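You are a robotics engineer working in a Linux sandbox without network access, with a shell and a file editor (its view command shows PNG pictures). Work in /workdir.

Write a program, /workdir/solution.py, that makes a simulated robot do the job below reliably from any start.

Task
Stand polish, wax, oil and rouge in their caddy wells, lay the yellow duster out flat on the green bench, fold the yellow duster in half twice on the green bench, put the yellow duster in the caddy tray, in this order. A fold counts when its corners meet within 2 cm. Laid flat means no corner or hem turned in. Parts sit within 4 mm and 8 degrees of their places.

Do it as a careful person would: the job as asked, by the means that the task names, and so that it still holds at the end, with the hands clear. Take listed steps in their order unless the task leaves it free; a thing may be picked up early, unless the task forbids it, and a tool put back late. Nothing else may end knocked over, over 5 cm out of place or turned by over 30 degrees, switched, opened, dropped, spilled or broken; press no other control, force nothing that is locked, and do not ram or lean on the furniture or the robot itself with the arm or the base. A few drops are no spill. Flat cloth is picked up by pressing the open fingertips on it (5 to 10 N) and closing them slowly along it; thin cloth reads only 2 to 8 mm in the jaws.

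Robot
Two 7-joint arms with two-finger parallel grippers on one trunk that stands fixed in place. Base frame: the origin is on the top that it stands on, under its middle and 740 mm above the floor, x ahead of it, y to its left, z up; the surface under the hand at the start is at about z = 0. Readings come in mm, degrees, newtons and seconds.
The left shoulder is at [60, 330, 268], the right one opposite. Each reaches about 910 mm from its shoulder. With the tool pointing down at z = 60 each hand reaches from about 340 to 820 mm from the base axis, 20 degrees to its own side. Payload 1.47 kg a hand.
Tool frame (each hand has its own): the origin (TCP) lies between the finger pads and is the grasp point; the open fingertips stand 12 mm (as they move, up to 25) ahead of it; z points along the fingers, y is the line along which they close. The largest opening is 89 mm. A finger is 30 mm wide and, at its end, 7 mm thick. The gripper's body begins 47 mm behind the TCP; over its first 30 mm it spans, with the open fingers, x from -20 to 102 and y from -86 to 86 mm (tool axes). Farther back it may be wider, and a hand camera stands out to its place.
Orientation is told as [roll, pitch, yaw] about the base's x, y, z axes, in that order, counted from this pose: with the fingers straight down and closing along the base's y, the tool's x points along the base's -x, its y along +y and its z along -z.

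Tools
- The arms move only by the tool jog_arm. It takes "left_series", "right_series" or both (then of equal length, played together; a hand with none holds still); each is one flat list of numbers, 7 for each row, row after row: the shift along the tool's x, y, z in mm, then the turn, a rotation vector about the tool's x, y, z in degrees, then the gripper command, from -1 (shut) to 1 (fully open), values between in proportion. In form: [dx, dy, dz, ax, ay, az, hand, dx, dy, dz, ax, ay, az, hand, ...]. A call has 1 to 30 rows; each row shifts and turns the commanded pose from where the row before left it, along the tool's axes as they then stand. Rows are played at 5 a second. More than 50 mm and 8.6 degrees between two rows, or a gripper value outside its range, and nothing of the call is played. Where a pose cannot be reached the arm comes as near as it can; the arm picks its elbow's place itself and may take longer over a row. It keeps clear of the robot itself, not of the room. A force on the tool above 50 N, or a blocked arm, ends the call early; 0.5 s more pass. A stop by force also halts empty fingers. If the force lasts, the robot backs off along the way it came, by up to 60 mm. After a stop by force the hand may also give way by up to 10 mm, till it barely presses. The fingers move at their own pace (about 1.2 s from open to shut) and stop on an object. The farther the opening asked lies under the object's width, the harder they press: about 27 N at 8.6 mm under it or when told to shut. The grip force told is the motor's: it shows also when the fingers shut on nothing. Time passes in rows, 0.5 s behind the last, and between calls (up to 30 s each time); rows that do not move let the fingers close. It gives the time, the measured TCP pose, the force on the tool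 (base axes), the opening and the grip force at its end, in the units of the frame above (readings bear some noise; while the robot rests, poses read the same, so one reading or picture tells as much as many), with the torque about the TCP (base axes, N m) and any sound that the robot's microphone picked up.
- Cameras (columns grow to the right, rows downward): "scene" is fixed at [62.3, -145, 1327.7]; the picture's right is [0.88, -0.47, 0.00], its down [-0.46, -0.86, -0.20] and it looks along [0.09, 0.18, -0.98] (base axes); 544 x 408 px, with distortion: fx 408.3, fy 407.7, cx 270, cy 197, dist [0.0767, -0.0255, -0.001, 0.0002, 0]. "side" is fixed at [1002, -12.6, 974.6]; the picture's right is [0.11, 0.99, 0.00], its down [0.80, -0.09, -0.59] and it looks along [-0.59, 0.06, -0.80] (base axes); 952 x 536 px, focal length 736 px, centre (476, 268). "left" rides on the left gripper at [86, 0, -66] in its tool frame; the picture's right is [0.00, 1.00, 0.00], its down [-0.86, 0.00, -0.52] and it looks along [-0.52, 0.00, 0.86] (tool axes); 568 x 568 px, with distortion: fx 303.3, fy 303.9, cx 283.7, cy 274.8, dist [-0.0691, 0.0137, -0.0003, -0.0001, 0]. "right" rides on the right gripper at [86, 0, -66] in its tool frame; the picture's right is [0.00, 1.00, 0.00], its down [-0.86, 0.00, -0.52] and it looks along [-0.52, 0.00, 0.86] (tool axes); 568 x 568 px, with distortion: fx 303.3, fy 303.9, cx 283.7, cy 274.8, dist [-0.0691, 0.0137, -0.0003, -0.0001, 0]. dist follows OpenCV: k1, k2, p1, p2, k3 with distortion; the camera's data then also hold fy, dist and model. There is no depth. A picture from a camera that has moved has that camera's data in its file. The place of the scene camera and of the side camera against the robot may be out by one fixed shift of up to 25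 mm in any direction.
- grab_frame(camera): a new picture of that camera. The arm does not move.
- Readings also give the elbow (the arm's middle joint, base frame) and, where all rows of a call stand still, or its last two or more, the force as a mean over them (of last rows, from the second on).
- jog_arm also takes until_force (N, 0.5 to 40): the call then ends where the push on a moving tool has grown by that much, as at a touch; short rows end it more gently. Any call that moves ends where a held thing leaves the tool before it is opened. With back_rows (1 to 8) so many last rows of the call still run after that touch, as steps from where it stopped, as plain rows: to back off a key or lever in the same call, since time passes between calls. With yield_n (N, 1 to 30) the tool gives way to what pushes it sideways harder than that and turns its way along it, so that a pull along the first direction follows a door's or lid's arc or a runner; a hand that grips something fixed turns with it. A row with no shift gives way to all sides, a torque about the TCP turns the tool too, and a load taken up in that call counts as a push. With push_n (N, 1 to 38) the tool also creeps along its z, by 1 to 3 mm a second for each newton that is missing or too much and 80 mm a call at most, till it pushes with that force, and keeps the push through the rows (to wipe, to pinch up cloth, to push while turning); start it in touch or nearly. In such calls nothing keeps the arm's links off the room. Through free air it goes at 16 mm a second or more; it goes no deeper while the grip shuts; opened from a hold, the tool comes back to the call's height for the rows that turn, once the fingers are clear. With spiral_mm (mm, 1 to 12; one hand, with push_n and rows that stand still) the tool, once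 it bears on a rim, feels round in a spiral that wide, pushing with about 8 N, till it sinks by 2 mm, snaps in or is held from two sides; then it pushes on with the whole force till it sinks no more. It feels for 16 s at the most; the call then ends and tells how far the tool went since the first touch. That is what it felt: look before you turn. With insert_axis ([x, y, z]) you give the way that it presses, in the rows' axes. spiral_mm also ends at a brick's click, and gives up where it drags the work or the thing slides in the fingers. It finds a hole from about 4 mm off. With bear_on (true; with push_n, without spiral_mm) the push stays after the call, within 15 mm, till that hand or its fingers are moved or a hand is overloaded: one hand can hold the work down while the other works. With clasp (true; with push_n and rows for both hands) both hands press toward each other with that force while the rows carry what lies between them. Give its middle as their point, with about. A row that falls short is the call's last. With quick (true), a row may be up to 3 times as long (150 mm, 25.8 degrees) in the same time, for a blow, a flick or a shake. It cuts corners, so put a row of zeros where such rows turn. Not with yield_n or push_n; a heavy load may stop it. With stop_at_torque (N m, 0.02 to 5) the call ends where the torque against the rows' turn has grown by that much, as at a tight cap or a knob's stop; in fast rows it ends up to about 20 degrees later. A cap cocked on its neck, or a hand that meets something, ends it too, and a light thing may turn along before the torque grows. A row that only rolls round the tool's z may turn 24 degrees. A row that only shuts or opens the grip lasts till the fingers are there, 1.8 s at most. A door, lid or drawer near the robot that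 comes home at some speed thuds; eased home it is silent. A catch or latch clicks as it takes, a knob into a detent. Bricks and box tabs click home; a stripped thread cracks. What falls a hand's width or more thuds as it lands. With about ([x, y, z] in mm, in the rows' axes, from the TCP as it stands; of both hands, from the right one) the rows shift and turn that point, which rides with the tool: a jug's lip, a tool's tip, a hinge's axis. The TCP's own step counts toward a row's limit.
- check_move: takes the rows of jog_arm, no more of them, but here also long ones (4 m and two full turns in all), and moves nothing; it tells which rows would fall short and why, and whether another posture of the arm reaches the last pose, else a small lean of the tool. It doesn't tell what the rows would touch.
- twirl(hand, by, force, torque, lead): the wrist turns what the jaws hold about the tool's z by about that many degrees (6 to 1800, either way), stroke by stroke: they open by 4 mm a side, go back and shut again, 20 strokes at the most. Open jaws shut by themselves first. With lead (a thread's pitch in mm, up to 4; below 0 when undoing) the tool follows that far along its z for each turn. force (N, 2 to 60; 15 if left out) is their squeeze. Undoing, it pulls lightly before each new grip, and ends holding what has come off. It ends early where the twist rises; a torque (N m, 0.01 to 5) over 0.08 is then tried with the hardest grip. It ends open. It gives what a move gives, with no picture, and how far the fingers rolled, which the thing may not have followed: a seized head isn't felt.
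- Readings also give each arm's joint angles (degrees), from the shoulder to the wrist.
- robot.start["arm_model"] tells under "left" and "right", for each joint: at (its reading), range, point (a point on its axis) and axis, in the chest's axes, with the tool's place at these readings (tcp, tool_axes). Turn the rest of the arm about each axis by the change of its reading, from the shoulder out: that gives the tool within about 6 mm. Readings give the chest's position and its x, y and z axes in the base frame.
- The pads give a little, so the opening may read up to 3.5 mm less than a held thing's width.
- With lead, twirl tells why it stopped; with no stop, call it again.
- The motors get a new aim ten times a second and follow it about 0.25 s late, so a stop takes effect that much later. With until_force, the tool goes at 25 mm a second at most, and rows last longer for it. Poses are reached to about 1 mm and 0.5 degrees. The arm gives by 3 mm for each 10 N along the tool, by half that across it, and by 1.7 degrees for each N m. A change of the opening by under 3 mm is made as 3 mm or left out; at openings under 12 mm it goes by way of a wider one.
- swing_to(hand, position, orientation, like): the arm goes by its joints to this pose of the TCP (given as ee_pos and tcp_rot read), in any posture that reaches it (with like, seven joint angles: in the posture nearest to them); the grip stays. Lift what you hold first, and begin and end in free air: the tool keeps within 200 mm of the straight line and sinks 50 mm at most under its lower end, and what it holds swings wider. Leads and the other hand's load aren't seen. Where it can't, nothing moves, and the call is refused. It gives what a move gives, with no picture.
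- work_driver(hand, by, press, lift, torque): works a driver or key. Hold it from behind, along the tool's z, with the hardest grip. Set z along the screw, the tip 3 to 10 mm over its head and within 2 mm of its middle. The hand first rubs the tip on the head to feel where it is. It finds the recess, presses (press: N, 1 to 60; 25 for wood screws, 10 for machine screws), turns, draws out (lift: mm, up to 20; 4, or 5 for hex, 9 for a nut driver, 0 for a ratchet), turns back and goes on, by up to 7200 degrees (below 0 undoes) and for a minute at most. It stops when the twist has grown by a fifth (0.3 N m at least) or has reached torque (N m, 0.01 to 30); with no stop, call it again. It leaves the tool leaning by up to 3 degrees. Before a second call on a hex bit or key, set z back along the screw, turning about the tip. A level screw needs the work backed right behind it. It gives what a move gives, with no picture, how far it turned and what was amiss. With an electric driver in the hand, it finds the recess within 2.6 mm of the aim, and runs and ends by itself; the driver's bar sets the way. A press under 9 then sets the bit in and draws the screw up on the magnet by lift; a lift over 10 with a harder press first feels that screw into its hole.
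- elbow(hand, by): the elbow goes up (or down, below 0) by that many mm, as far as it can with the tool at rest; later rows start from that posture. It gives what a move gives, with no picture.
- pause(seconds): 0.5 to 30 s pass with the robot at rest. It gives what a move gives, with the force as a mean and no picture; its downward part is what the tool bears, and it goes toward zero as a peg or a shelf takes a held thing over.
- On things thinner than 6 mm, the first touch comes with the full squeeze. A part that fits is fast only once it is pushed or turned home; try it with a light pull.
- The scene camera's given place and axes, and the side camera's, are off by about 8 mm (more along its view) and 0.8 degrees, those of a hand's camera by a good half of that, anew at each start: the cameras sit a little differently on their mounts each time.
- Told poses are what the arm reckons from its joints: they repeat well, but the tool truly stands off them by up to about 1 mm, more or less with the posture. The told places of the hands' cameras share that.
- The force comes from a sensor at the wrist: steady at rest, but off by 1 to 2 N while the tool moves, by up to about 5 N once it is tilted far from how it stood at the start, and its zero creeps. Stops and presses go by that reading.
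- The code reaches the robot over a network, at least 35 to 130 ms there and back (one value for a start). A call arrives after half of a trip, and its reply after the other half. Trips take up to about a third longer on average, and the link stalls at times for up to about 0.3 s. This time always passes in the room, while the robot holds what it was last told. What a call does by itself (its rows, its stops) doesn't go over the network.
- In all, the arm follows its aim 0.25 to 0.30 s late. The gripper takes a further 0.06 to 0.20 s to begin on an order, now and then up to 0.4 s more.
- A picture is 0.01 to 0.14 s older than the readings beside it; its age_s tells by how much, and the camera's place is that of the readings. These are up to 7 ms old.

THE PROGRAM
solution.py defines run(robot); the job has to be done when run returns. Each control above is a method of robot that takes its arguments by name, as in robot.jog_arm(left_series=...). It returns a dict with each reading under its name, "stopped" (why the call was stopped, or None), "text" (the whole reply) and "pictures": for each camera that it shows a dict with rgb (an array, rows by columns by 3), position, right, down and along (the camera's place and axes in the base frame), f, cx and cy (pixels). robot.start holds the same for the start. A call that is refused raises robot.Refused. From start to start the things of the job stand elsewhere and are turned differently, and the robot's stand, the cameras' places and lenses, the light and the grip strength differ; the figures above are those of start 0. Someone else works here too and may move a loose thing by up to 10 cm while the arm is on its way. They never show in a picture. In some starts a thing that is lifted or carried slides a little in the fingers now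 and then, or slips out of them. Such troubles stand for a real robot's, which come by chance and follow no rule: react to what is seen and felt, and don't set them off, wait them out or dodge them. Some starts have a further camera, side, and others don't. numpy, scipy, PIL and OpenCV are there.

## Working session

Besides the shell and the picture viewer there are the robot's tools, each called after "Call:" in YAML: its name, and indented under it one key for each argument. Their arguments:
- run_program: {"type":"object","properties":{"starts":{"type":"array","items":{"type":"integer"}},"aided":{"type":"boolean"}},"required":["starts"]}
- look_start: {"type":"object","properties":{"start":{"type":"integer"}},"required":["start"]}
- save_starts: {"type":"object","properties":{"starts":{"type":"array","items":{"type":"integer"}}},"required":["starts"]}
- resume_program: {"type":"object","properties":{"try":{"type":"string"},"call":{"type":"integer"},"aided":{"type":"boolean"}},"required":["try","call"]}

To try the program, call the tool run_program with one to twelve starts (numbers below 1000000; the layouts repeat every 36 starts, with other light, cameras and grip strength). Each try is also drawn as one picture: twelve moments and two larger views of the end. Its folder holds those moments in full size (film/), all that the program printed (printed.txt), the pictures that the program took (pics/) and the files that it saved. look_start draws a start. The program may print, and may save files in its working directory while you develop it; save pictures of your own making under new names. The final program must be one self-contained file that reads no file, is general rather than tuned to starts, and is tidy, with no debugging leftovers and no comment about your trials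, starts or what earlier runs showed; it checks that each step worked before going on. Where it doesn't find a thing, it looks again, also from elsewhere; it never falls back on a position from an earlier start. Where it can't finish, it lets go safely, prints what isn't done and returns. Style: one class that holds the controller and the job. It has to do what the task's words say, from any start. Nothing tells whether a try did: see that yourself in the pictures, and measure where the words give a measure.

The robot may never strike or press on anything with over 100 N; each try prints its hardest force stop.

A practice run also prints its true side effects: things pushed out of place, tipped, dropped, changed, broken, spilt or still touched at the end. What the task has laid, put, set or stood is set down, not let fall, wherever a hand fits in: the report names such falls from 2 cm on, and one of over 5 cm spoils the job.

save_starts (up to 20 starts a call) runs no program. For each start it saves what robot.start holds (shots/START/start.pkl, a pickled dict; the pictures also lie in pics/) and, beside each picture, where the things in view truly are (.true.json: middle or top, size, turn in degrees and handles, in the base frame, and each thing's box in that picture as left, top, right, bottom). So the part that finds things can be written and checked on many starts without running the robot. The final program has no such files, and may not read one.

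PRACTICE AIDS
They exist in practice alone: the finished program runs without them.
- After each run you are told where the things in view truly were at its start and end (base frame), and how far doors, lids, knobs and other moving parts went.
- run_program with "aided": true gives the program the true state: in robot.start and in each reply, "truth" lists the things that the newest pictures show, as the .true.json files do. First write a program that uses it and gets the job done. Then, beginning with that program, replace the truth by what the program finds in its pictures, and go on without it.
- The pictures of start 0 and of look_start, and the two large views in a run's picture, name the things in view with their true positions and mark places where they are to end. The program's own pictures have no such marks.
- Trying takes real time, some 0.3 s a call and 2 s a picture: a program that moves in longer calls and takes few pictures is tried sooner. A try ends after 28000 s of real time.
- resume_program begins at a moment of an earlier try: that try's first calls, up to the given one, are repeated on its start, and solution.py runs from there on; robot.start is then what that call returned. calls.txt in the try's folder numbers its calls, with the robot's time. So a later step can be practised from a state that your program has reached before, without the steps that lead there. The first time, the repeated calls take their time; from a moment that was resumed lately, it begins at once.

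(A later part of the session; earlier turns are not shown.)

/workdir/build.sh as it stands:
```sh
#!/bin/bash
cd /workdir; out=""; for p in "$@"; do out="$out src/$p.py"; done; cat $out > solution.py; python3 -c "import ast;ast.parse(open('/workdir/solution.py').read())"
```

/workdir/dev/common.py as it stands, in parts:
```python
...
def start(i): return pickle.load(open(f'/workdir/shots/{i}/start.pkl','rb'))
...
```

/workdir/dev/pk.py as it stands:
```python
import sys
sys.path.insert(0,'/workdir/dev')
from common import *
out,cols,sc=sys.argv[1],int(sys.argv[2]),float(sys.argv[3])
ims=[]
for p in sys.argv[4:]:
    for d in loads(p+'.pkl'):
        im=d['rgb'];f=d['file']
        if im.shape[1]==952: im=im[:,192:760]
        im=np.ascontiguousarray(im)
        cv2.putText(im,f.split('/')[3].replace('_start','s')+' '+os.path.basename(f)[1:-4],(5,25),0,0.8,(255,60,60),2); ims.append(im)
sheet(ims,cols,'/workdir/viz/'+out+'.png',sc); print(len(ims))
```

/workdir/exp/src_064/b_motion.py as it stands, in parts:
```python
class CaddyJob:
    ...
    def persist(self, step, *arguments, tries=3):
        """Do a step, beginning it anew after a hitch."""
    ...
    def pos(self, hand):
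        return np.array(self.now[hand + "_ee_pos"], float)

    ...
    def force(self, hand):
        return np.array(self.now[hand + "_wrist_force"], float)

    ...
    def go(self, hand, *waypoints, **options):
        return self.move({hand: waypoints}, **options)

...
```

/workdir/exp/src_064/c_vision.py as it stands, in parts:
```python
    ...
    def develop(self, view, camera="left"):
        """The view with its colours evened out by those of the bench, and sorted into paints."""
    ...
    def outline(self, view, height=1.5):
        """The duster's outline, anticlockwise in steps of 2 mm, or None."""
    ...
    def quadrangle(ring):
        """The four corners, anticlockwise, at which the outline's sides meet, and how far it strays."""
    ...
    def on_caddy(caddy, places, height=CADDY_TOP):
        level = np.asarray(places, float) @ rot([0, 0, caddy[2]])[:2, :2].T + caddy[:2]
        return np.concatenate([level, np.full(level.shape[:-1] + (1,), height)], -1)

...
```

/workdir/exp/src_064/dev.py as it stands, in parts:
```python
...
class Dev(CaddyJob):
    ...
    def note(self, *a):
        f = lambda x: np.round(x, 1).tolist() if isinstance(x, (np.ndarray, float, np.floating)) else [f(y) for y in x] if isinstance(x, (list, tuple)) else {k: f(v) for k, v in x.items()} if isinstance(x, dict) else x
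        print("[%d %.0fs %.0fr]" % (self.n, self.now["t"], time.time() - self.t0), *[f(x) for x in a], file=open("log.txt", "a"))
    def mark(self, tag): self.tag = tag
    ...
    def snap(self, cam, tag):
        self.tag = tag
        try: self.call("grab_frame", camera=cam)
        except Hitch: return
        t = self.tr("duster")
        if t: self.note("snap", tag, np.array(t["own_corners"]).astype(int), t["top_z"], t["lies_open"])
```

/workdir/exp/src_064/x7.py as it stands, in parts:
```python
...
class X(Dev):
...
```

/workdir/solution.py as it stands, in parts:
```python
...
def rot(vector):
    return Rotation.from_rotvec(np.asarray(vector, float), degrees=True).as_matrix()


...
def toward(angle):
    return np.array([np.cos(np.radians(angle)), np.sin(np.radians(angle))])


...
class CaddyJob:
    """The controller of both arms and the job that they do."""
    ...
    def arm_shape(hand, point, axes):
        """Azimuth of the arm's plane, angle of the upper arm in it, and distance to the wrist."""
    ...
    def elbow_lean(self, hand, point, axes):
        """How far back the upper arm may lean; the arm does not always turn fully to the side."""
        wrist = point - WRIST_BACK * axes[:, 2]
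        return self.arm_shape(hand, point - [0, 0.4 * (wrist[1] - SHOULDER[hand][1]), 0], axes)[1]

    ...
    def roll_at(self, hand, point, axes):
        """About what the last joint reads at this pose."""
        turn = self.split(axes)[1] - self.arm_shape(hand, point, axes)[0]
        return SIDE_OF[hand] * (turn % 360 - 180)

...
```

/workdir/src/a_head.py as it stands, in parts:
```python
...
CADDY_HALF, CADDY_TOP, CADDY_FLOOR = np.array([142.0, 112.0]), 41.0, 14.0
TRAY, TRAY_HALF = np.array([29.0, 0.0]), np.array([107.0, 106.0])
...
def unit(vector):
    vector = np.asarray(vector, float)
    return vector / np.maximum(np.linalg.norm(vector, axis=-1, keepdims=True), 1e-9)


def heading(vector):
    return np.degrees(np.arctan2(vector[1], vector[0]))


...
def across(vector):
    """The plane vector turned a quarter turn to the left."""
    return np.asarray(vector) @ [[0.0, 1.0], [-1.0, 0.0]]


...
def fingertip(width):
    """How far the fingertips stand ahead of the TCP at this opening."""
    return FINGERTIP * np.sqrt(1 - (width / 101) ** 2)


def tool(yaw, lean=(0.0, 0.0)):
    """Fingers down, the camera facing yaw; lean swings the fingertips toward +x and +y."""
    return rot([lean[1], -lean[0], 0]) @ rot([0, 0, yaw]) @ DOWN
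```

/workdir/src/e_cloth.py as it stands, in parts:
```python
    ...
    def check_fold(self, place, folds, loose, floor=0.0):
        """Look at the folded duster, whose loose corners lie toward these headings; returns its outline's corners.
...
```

```bash
cd /workdir; cut -c1-230 runs/065_start13/log.txt; python3 dev/pk.py n2 4 0.7 '065_start13/p*'
```

```text
[0 430s 0r] VARIANT {'f2': [22, [[0, 20, 36, 54, 71, 85, 99, 12], [0, 18, 32, 46, 58, 68, 79, 12]], [18, 40, 62, 86, 108, 120, 122, 108]], 'stop': 0}
[7 448s 72r] AGAIN lift_off stopped in row 2 (left hand): the held thing left the tool; the commanded pose is now the measured one
[11 453s 82r] TRUE turned [[624, 86, -11], [294, 85, 3], [292, 86, 1], [621, 85, -13]] 7.0 51.0 max 332.2
[11 453s 82r] turned [[291.0, -80.4], [619.0, -81.0], [614.2, 85.0], [292.6, 85.3]] rough 2.5
[14 465s 107r] snap under [[625, 83, 22], [294, 85, 3], [292, 86, 1], [624, 83, 19]] 22.0 0.5
[15 468s 120r] pinched [['left', [620.9, 68.9, 18.5], [-0.4, -0.8, 3.7], 2.9], ['right', [620.5, -65.1, 18.8], [-1.7, 1.5, 4.2], 2.9]]
[16 468s 122r] snap clamped [[624, 83, 26], [294, 85, 3], [292, 86, 1], [623, 82, 24]] 26.0 0.5
[16 468s 122r] F2 [22, [[0, 20, 36, 54, 71, 85, 99, 12], [0, 18, 32, 46, 58, 68, 79, 12]], [18, 40, 62, 86, 108, 120, 122, 108]]
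[18 473s 152r] snap over [[468, 74, 131], [294, 85, 3], [291, 86, 1], [467, 70, 131]] 131.0 0.3
[20 474s 161r] TRUE nearly [[419, 71, 106], [293, 84, 3], [291, 86, 1], [417, 67, 106]] 106.0 31.0 max 166.2
[20 474s 161r] slid 0.0
[22 476s 174r] snap laid [[330, 69, 53], [288, 86, 3], [286, 87, 1], [329, 65, 52]] 53.0 0.3
[23 476s 176r] TRUE laid [[330, 69, 53], [288, 86, 3], [286, 87, 1], [329, 65, 52]] 53.0 27.0 max 70.5
[27 485s 198r] TRUE fold2 [[295, 87, 5], [288, 86, 3], [286, 87, 1], [297, 83, 10]] 19.0 27.0 max 14.8
[27 485s 198r] folded [[282.4, -80.1], [447.1, -82.7], [451.1, 91.3], [287.4, 86.6]] excess [-1.2, -0.2, 1.7, 9.1] blunt 2.8 wavy 4.7 rough 8.399999618530273 ridge 3.9000000953674316
[27 485s 198r] HITCH ignored the duster's corners do not meet
[27 485s 198r] lower half 165.3
[33 495s 212r] caddy [400.1, 350.6, -0.2] [3.0, 0.1, 17.0, 0.3, -0.3, 0.8] 75.3
[41 513s 276r] snap slid [[622, 43, -3], [618, 50, -10], [618, 53, -13], [620, 41, 6]] 17.0 0.3
[45 526s 299r] snap under [[622, 41, 20], [621, 47, 21], [622, 49, 21], [618, 38, 23]] 23.0 0.3
[46 529s 308r] pinched [['left', [621.8, 32.2, 20.7], [-1.5, -0.2, 8.4], 4.7]]
[47 529s 310r] snap clamped [[622, 41, 25], [621, 48, 26], [622, 49, 26], [619, 40, 24]] 26.0 0.3
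[50 537s 354r] snap hung [[383, 314, 280], [382, 321, 282], [383, 322, 282], [380, 313, 279]] 282.0 0.1
[51 537s 357r] snap hung [[383, 314, 280], [382, 321, 282], [383, 322, 282], [380, 313, 279]] 282.0 0.1
[53 543s 392r] snap laid [[501, 417, 75], [500, 424, 77], [501, 426, 77], [498, 416, 74]] 77.0 0.2
[54 543s 394r] snap laid [[501, 417, 75], [500, 424, 77], [501, 425, 77], [498, 416, 74]] 77.0 0.2
[57 550s 416r] TRUE stowed [[510, 432, 19], [510, 443, 17], [511, 445, 15], [509, 428, 23]] 36.0 26.0 max 18.9
[57 550s 416r] folded [[355.1, 265.9], [524.0, 278.5], [509.0, 444.0], [351.3, 426.4]] excess [-6.3, -4.4, 1.1, 4.4] blunt 2.6 wavy 10.0 rough 9.5 ridge 14.699999809265137
[57 550s 416r] CYCLE HITCH the duster's corners do not meet
19
```

View /workdir/viz/n2.png

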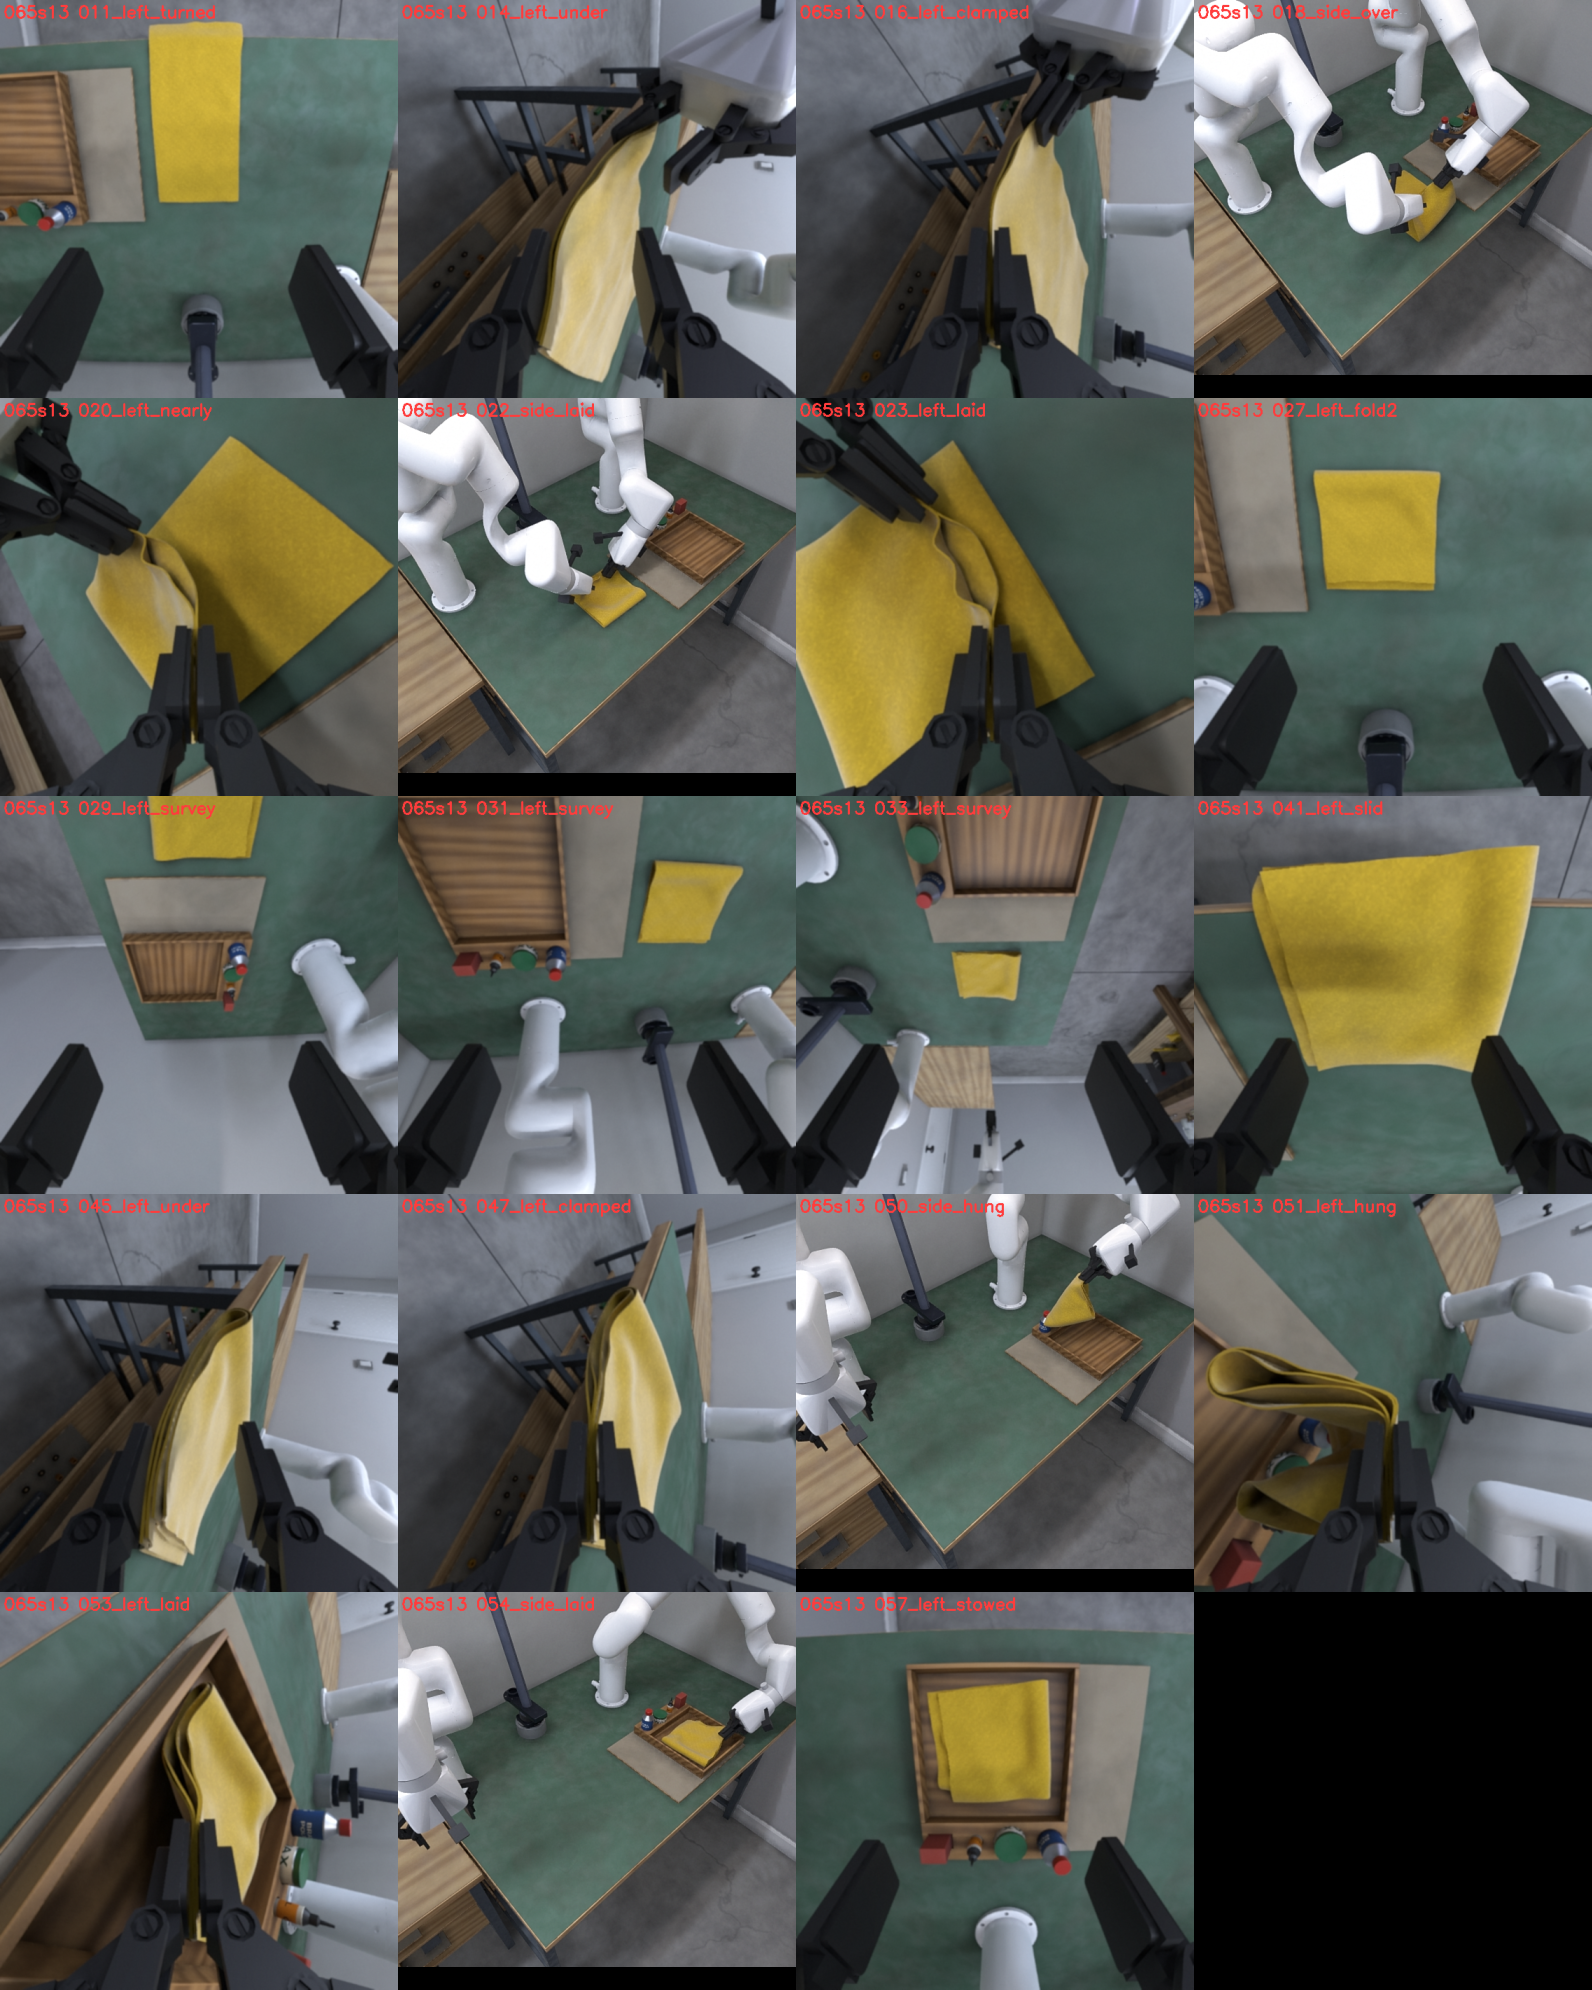

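```bash
cd /workdir; python3 dev/zoom.py n2 4 130 50 420 340 1.4 '041_start*/p*_left_stowed*' '05[46]_start*/p*_left_stowed*' '064_start*/p*_left_stowed*' '065_start*/p*_left_stowed*' '04[2-9]_start13/p*_left_stowed*' '05*_start13/p*_left_stowed*'; grep -h -A1 "TRUE stowed" runs/04[2-9]_start13/log.txt runs/05*_start13/log.txt | cut -c1-200; sed -n 25,30p runs/065_start13/calls.txt | cut -c1-200; tail -40 runs/065_start13/calls.txt | head -12 | cut -c1-150; grep -n "def roughness" -A22 src/c_vision.py
```

```text
[89 624s 880r] TRUE stowed [[357, 270, 17], [342, 278, 17], [334, 288, 16], [336, 289, 18]] 41.0 27.0 max 29.2
[89 624s 880r] folded [[332.7, 272.2], [504.8, 261.5], [520.9, 427.2], [357.8, 439.6]] excess [-1.4, 1.5, 4.3, 7.4] blunt 13.7 wavy 9.4 rough 19.5
--
[59 557s 499r] TRUE stowed [[354, 276, 26], [354, 281, 20], [345, 280, 19], [356, 286, 31]] 55.0 22.0 max 17.3
[59 557s 499r] folded [[345.8, 441.8], [346.2, 275.9], [512.1, 276.4], [511.6, 442.3]] excess [0.9, 0.9, 0.9, 0.9] blunt inf wavy inf rough 28.299999237060547
--
[58 557s 580r] TRUE stowed [[506, 258, 21], [506, 256, 17], [509, 254, 15], [501, 263, 23]] 32.0 26.0 max 14.5
[58 557s 580r] folded [[348.0, 275.3], [507.8, 256.3], [534.8, 421.8], [372.0, 442.1]] excess [-4.1, -0.9, 2.7, 3.6] blunt 7.0 wavy 6.2 rough 8.399999618530273
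--
[58 554s 479r] TRUE stowed [[510, 282, 20], [513, 287, 17], [514, 281, 15], [506, 287, 23]] 35.0 25.0 max 12.8
[58 554s 479r] folded [[352.0, 278.4], [512.8, 285.0], [505.3, 437.3], [351.6, 448.2]] excess [-12.4, -10.9, -4.1, 4.8] blunt 3.0 wavy 5.6 rough 9.399999618530273
25 56.4 s jog_arm
26 56.6 s grab_frame
27 59.9 s jog_arm
28 60.1 s grab_frame
29 63.2 s jog_arm
30 63.4 s grab_frame
202 472.7 s grab_frame
203 474.2 s jog_arm
204 474.4 s grab_frame
205 476.3 s jog_arm
206 476.4 s grab_frame
207 476.6 s grab_frame
208 480.8 s jog_arm
209 484.0 s jog_arm
210 485.0 s elbow
211 485.2 s grab_frame
212 488.6 s jog_arm
213 488.8 s grab_frame
129:    def roughness(self, view, ring, height, margin=4, corner=None):
130-        """The deepest shading within the outline, or near one corner, in per cent: pleats and curls show by it."""
131-        low, high = ring.min(0) - 12, ring.max(0) + 12
132-        xs, ys = map(np.arange, low, high)
133-        light = np.log(self.plan_view(view, xs, ys, height)[..., :2].sum(-1) + 1)
134-        inside = cv2.fillPoly(np.zeros_like(light), [np.rint((ring - low)[:, ::-1]).astype(np.int32)], 1)
135-        inside = cv2.erode(inside, np.ones((2 * margin + 1,) * 2, np.uint8))
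136-        fine, coarse = (cv2.GaussianBlur(light * inside, (0, 0), blur) / (cv2.GaussianBlur(inside, (0, 0), blur) + 1e-6) for blur in (1.5, 8))
137-        if corner is not None:
138-            inside *= np.hypot(xs[:, None] - corner[0], ys - corner[1]) < 62
139-        return 100 * np.sort(np.abs(fine - coarse) * inside, None)[-30]
140-
141-    def bench_edges(self, view):
142-        """Where the bare bench ends: x of its far edge and y of the board's edge."""
143-        xs, ys = np.arange(280, 720), np.arange(-250, 260)
144-        colours = self.plan_view(view, xs, ys, 0)
145-        green = np.sign(colours[..., 1] - 1.22 * colours[..., 0]) * (self.yellowness(colours) < 0.3)
146-        return (xs[0] + np.median(np.argmax(np.cumsum(green[:, :300], 0), 0)),
147-                ys[0] + np.median(np.argmax(np.cumsum(green[:240], 1), 1)))
148-
149-    def near_hem(self, view, first, last, y):
150-        """The least x between first and last at which the duster shows near y; last if it is hidden."""
151-        xs = np.arange(first, last)
```

View /workdir/viz/n2.png

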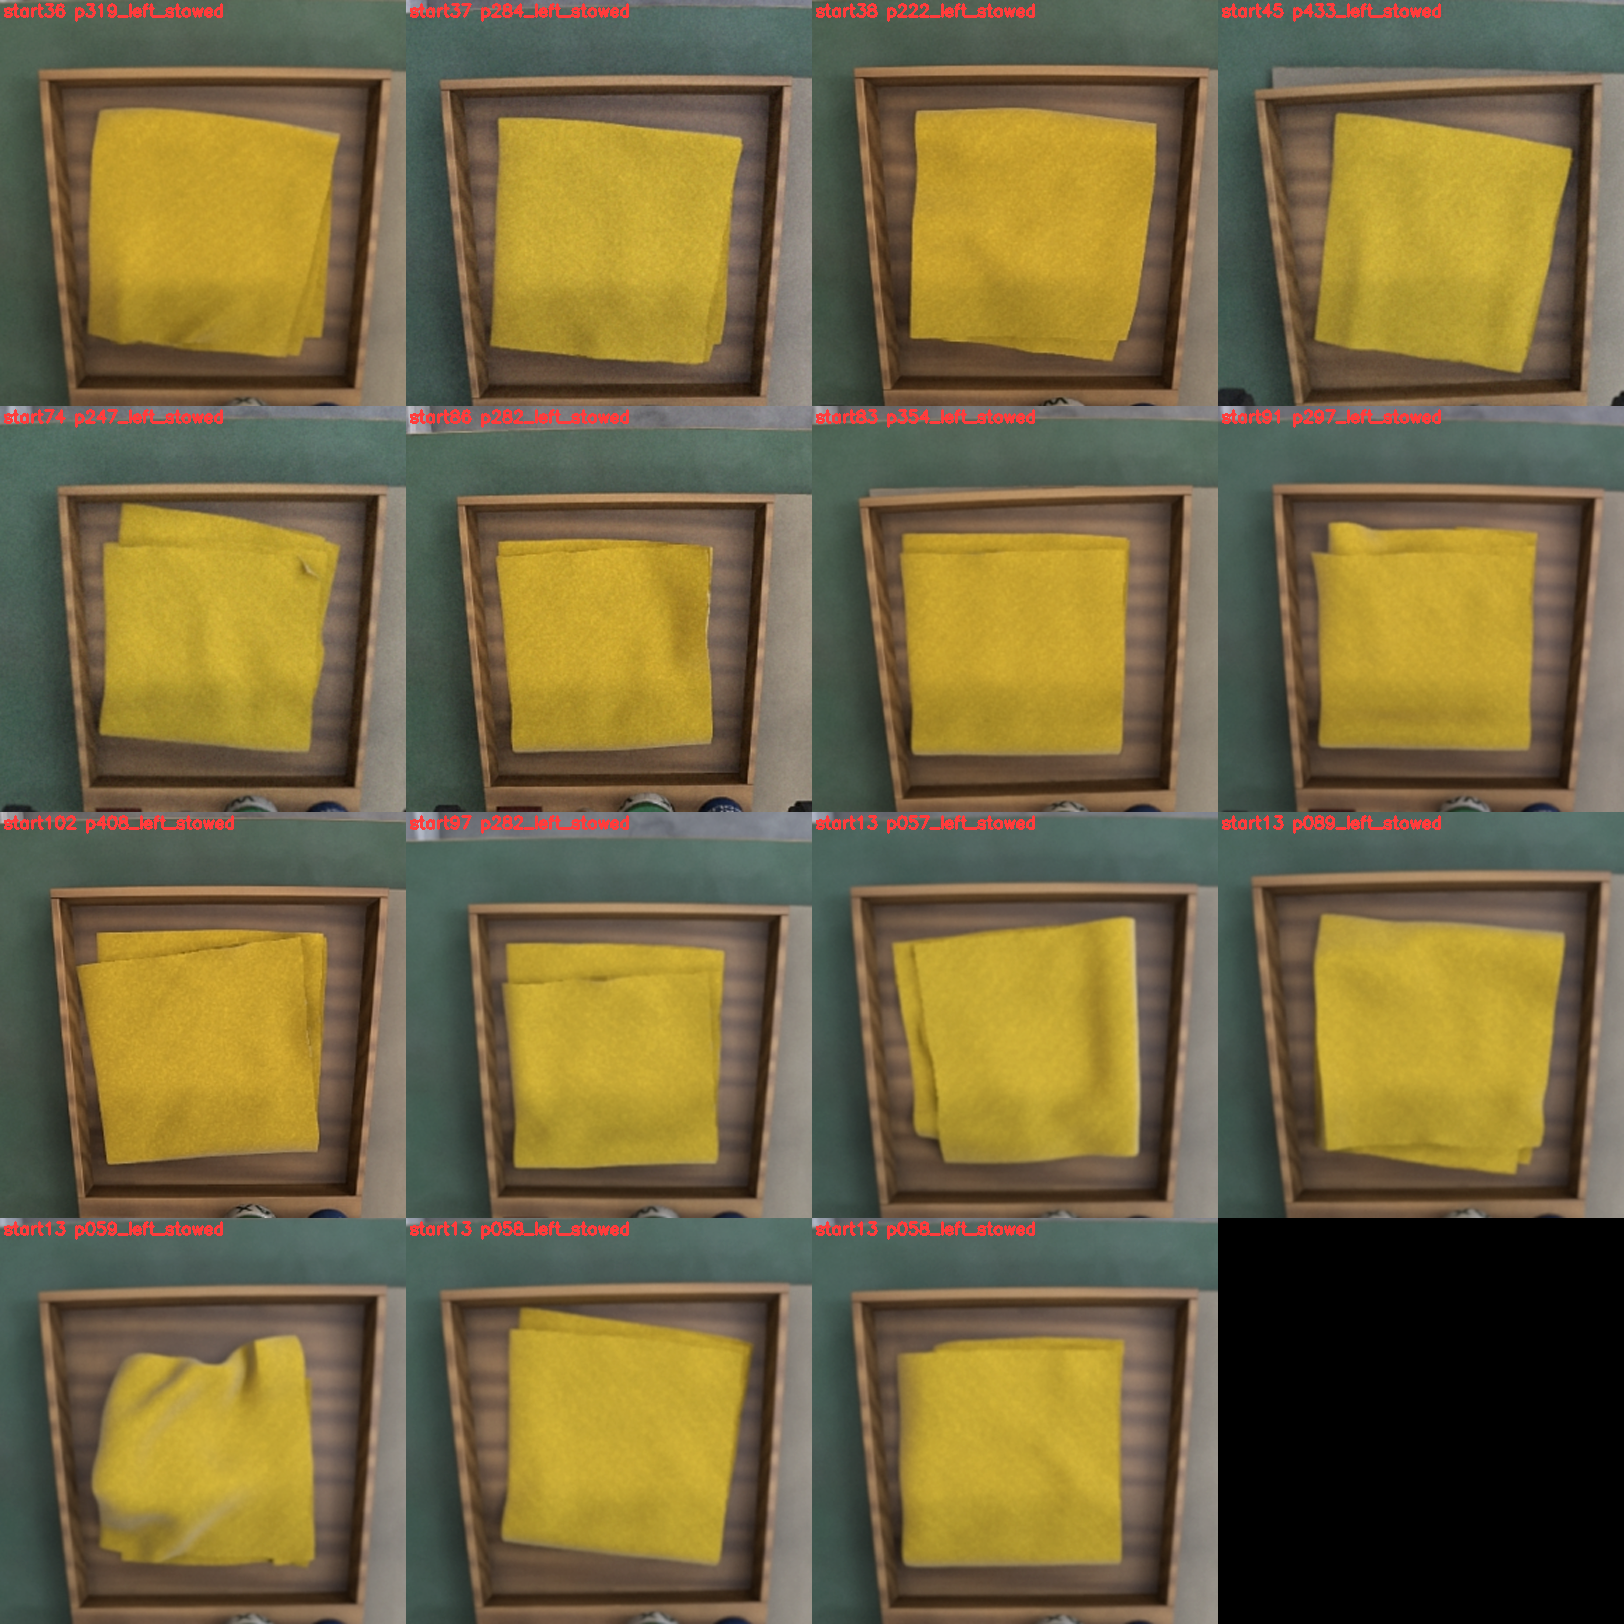

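```bash
cd /workdir; tail -3 runs/065_start13/calls.txt; cat > src/x9.py <<'EOF'
def run(robot):
    j = X(robot); j.v = {}
    j.mount, j.caddy, j.spot = map(np.array, ([3.0, 0.1, 17.0, 0.3, -0.3, 0.8], [400.1, 350.6, -0.2], [417.0, -82.0])); j.brink, j.board_edge = j.spot + [179, 200]
    view = j.develop(dict(robot.start["pictures"]["left"], opening=88))
    corners = j.quadrangle(j.outline(view, 22))[0]
    a, b = sorted(corners[np.argsort(corners[:, 1])[:2]], key=lambda c: c[0])
    along = unit(b - a); inward = across(along); mid = (a + b) / 2
    j.note("fold", a, b)
    j.go("left", ([*(mid + 10 * inward), 200], tool(heading(inward)), 86))
    for shift in (0, 26, -14):
        p = mid + shift * along + 9 * inward
        j.go("left", ([*p, 75],))
        j.go("left", ([*p, 14 + fingertip(86) + 22],))
        j.snap("side", "before")
        j.go("left", ([*(p + 8 * inward), 14 + fingertip(86) + 4],), step=4, until_force=6)
        j.go("left", (None, None, None, 3), push_n=8)
        j.note("pressed", j.pos("left"), j.force("left"))
        j.snap("side", "pressed")
        j.persist(j.lift_off, ["left"])
        j.snap("left", "lifted")
    j.mark("stowed")
    j.check_fold(j.on_caddy(j.caddy, TRAY)[:2], 2, [45], CADDY_FLOOR)
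EOF
sed -i 's/^    j.check_fold(j.on_caddy(j.caddy, TRAY)\[:2\], 2, \[45\], CADDY_FLOOR)/    try: j.check_fold(j.on_caddy(j.caddy, TRAY)[:2], 2, [45], CADDY_FLOOR)\n    except Hitch as e: j.note(e)/' src/x9.py; ./build.sh a_head b_motion c_vision c2_parts d_parts e_cloth dev xb x9
```

```text
239 547.7 s jog_arm
240 550.4 s jog_arm
241 550.6 s grab_frame
```

Call:
resume_program:
  try: "065_start13"
  call: 241
  aided: true

```text
start 13: the program ran to its end; ended at 579 s after 29 calls; force stops 0; side effects: none; picture: runs/066_start13/film.png
truly, at the start (base frame, mm): small oil bottle middle [512.0, 170.0, 53.0], turned 90.0 degrees; brass polish bottle middle [366.0, 156.0, 57.0], turned -159.0 degrees; wax tin middle [533.0, 103.0, 30.0], turned -108.0 degrees; red rouge bar middle [438.0, 134.0, 44.0], turned -45.0 degrees; yellow duster middle [378.0, -71.0, 21.0], its own corners [[414.0, -21.0, 2.0], [493.0, -63.0, 1.0], [342.0, -51.0, 44.0], [289.0, -4.0, 1.0]], 22% lying open; green bench top [200.0, 195.0, 0.0], turned -90.0 degrees; caddy tray top [429.0, 351.0, 14.0], turned 90.0 degrees; oak polishing caddy middle [400.0, 351.0, 25.0], turned 90.0 degrees; polishing board middle [400.0, 295.0, 5.0], turned 90.0 degrees
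truly, at the end (base frame, mm): small oil bottle middle [291.0, 381.0, 58.0], turned -166.0 degrees; brass polish bottle middle [290.0, 266.0, 62.0], turned -9.0 degrees; wax tin middle [292.0, 328.0, 39.0], turned 55.0 degrees; red rouge bar middle [292.0, 436.0, 49.0], turned 90.0 degrees; yellow duster middle [441.0, 351.0, 20.0], its own corners [[512.0, 433.0, 19.0], [512.0, 440.0, 17.0], [514.0, 442.0, 15.0], [511.0, 429.0, 23.0]], 26% lying open; green bench top [200.0, 195.0, 0.0], turned -90.0 degrees; caddy tray top [429.0, 351.0, 14.0], turned 90.0 degrees; oak polishing caddy middle [400.0, 351.0, 25.0], turned 90.0 degrees; polishing board middle [400.0, 295.0, 5.0], turned 90.0 degrees
```

```bash
cd /workdir; cut -c1-230 runs/066_start13/log.txt; python3 dev/pk.py n2 4 0.7 '066_start13/p*'
```

```text
[0 551s 0r] fold [355.3, 265.9] [523.7, 278.7]
[4 556s 7r] snap before [[510, 432, 19], [510, 443, 17], [511, 445, 15], [509, 428, 23]] 36.0 0.3
[6 559s 20r] pressed [439.6, 289.0, 32.5] [-0.3, -0.3, 7.9]
[7 559s 22r] snap pressed [[512, 431, 19], [512, 440, 17], [513, 442, 15], [510, 427, 23]] 41.0 0.3
[8 561s 27r] AGAIN lift_off stopped in row 2 (left hand): the held thing left the tool; the commanded pose is now the measured one
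[10 562s 29r] snap lifted [[512, 431, 19], [512, 440, 17], [513, 442, 15], [511, 427, 23]] 37.0 0.3
[13 564s 33r] snap before [[512, 431, 19], [512, 440, 17], [513, 442, 15], [511, 427, 23]] 37.0 0.3
[15 567s 44r] pressed [465.4, 290.7, 33.2] [-0.2, -1.0, 7.4]
[16 567s 45r] snap pressed [[512, 431, 19], [512, 440, 17], [514, 442, 15], [511, 428, 23]] 39.0 0.3
[17 568s 50r] AGAIN lift_off stopped in row 2 (left hand): the held thing left the tool; the commanded pose is now the measured one
[19 569s 52r] snap lifted [[512, 432, 19], [512, 440, 17], [514, 442, 15], [510, 428, 23]] 37.0 0.3
[22 571s 57r] snap before [[512, 432, 19], [512, 440, 17], [514, 442, 15], [510, 428, 23]] 37.0 0.3
[24 575s 71r] pressed [425.5, 287.7, 33.9] [-0.2, 0.5, 5.6]
[25 575s 73r] snap pressed [[512, 433, 19], [512, 440, 17], [514, 442, 15], [511, 429, 23]] 42.0 0.3
[27 576s 81r] snap lifted [[512, 433, 19], [512, 440, 17], [514, 442, 15], [511, 429, 23]] 40.0 0.3
[29 579s 87r] TRUE stowed [[512, 433, 19], [512, 440, 17], [514, 442, 15], [511, 429, 23]] 40.0 26.0 max 15.6
[29 579s 87r] folded [[355.5, 270.0], [523.9, 277.2], [511.6, 441.8], [354.1, 426.1]] excess [-8.9, -6.7, 0.0, 3.5] blunt 2.8 wavy 10.0 rough 5.0 ridge 6.599999904632568
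10
```

View /workdir/viz/n2.png

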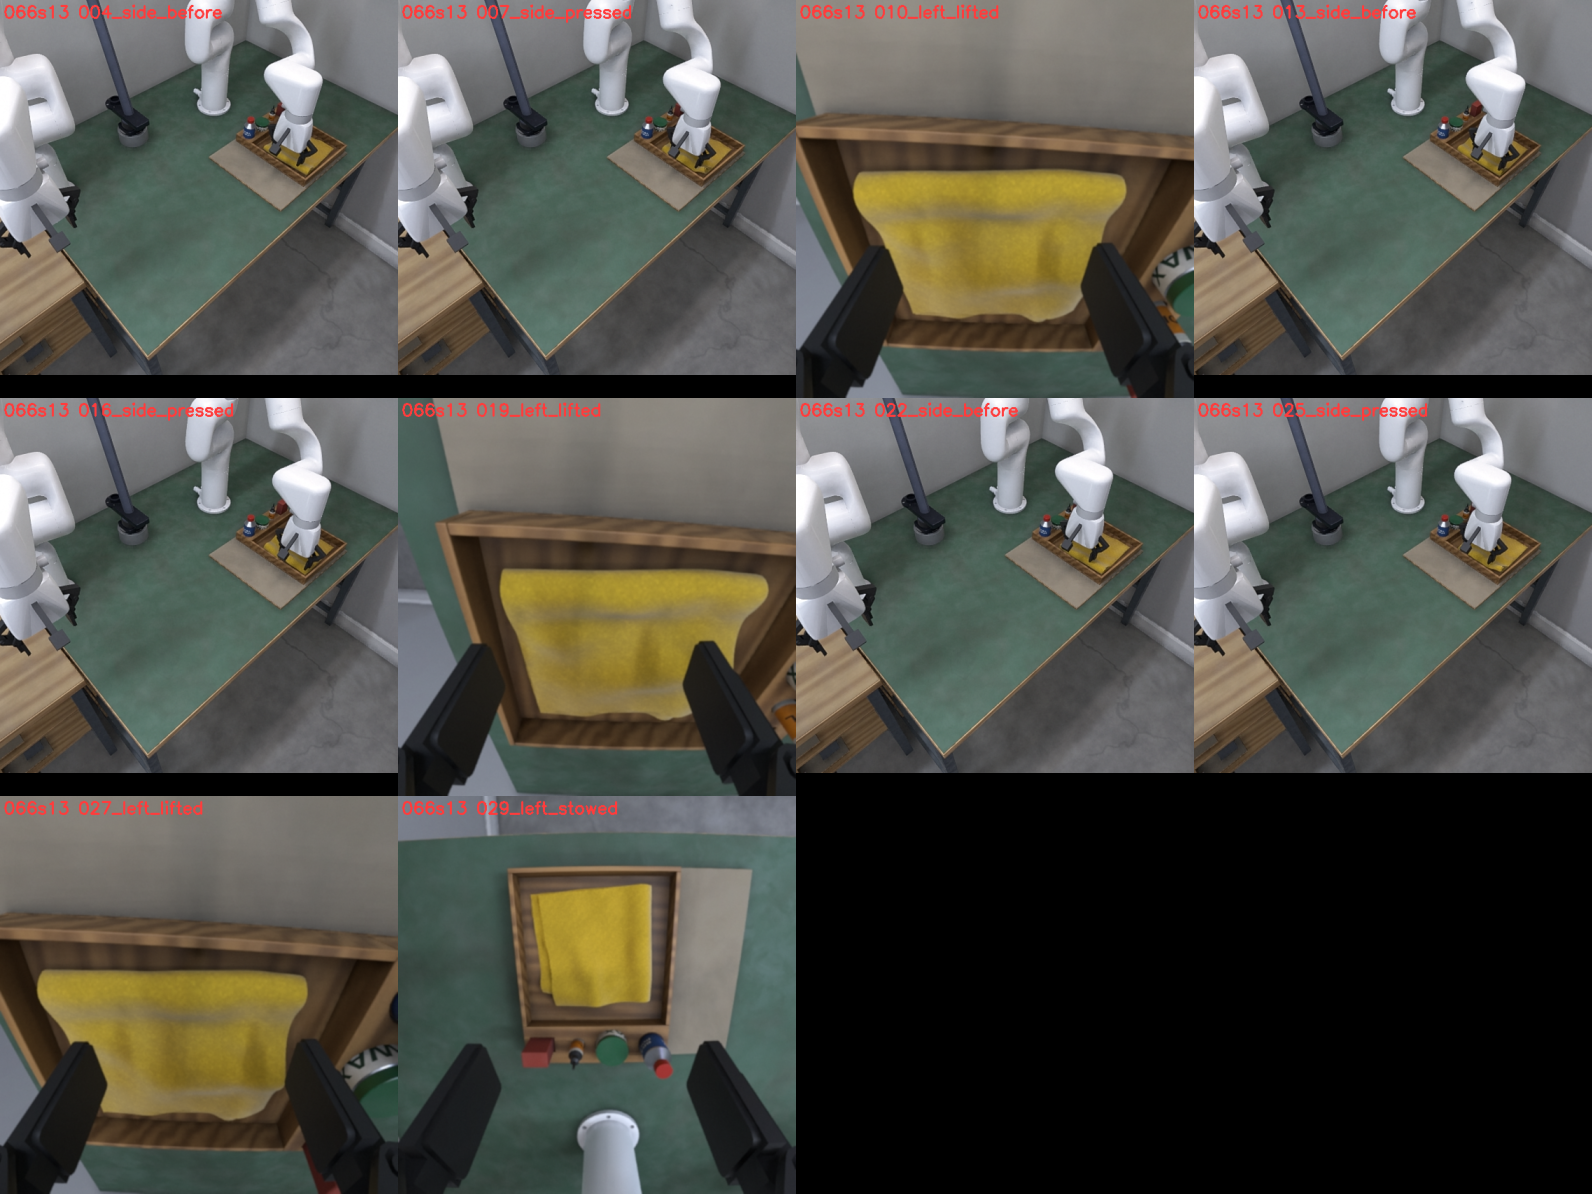

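```bash
cd /workdir; cat dev/load_sol.py; cat > /tmp/t1.py <<'EOF'
import sys; sys.path.insert(0,'/workdir')
import numpy as np
from solution import *
j = CaddyJob.__new__(CaddyJob)
for cy in (351, 301):
  for h, pts in ((-41, [(-55,55,275,0),(-64,78,250,0),(-83,100,222,5),(-78,95,199,8),(-8,26,102,15),(61,-34,18,22)]),
               (49, [(-55,-55,275,0),(-78,-64,250,0),(-100,-83,222,5),(-95,-78,199,8),(-26,-8,102,15),(34,61,18,22)])):
    way = toward(h)
    for x,y,z,lean in pts:
        axes = tool(h-90, -lean*way) @ rot([0,28,0])
        p = np.array([429+x, cy+y, 14+z]) - 25*axes[:,2]
        print(cy, h, (x,y,z), np.round(j.arm_shape("left",p,axes)), round(j.elbow_lean("left",p,axes)), round(j.roll_at("left",p,axes)), np.round(p-247*axes[:,2]))
EOF
python3 /tmp/t1.py
```

```text
import sys; sys.path[:0]=['/workdir/dev']
from common import *
def build(*parts):
    ns={'__name__':'sol'}
    exec(compile(''.join(open('/workdir/src/%s.py'%p).read() for p in parts),'sol','exec'),ns); return ns
class FakeRobot:
    start=start(0)
    class Refused(Exception): pass
def view(d):
    d['image']=cv2.GaussianBlur(d['rgb'].astype(np.float32),(0,0),0.7); return d
def job(ns):
    j=ns['CaddyJob'](FakeRobot); j.note=lambda *a:None; j.mark=lambda *a:None; return j
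351 -41 (-55, 55, 275) [ -5. 130. 286.] 130 54 [290. 310. 529.]
351 -41 (-64, 78, 250) [  1. 133. 259.] 133 48 [281. 333. 504.]
351 -41 (-83, 100, 222) [  3. 133. 235.] 133 45 [278. 341. 475.]
351 -41 (-78, 95, 199) [ -1. 129. 229.] 129 48 [292. 328. 451.]
351 -41 (-8, 26, 102) [-16.  93. 273.] 94 61 [384. 240. 348.]
351 -41 (61, -34, 18) [-22.  62. 372.] 64 66 [474. 162. 255.]
351 49 (-55, -55, 275) [-16.  89. 464.] 91 155 [470. 212. 529.]
351 49 (-78, -64, 250) [-18.  92. 433.] 95 157 [447. 203. 504.]
351 49 (-100, -83, 222) [-19.  93. 413.] 95 157 [439. 200. 475.]
351 49 (-95, -78, 199) [-16.  90. 406.] 92 153 [452. 214. 451.]
351 49 (-26, -8, 102) [ -3.  70. 432.] 70 138 [540. 306. 348.]
351 49 (34, 61, 18) [  7.  47. 500.] 47 127 [618. 396. 255.]
301 -41 (-55, 55, 275) [-17. 128. 296.] 130 66 [290. 260. 529.]
301 -41 (-64, 78, 250) [-12. 132. 265.] 132 61 [281. 283. 504.]
301 -41 (-83, 100, 222) [-10. 133. 242.] 134 58 [278. 291. 475.]
301 -41 (-78, 95, 199) [-13. 128. 238.] 129 60 [292. 278. 451.]
301 -41 (-8, 26, 102) [-23.  91. 291.] 93 69 [384. 190. 348.]
301 -41 (61, -34, 18) [-28.  60. 395.] 63 71 [474. 112. 255.]
301 49 (-55, -55, 275) [-22.  85. 478.] 89 161 [470. 162. 529.]
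301 49 (-78, -64, 250) [-25.  88. 449.] 93 164 [447. 153. 504.]
301 49 (-100, -83, 222) [-25.  89. 428.] 94 163 [439. 150. 475.]
301 49 (-95, -78, 199) [-23.  87. 421.] 91 160 [452. 164. 451.]
301 49 (-26, -8, 102) [ -9.  69. 438.] 69 144 [540. 256. 348.]
301 49 (34, 61, 18) [  2.  48. 497.] 48 132 [618. 346. 255.]
```

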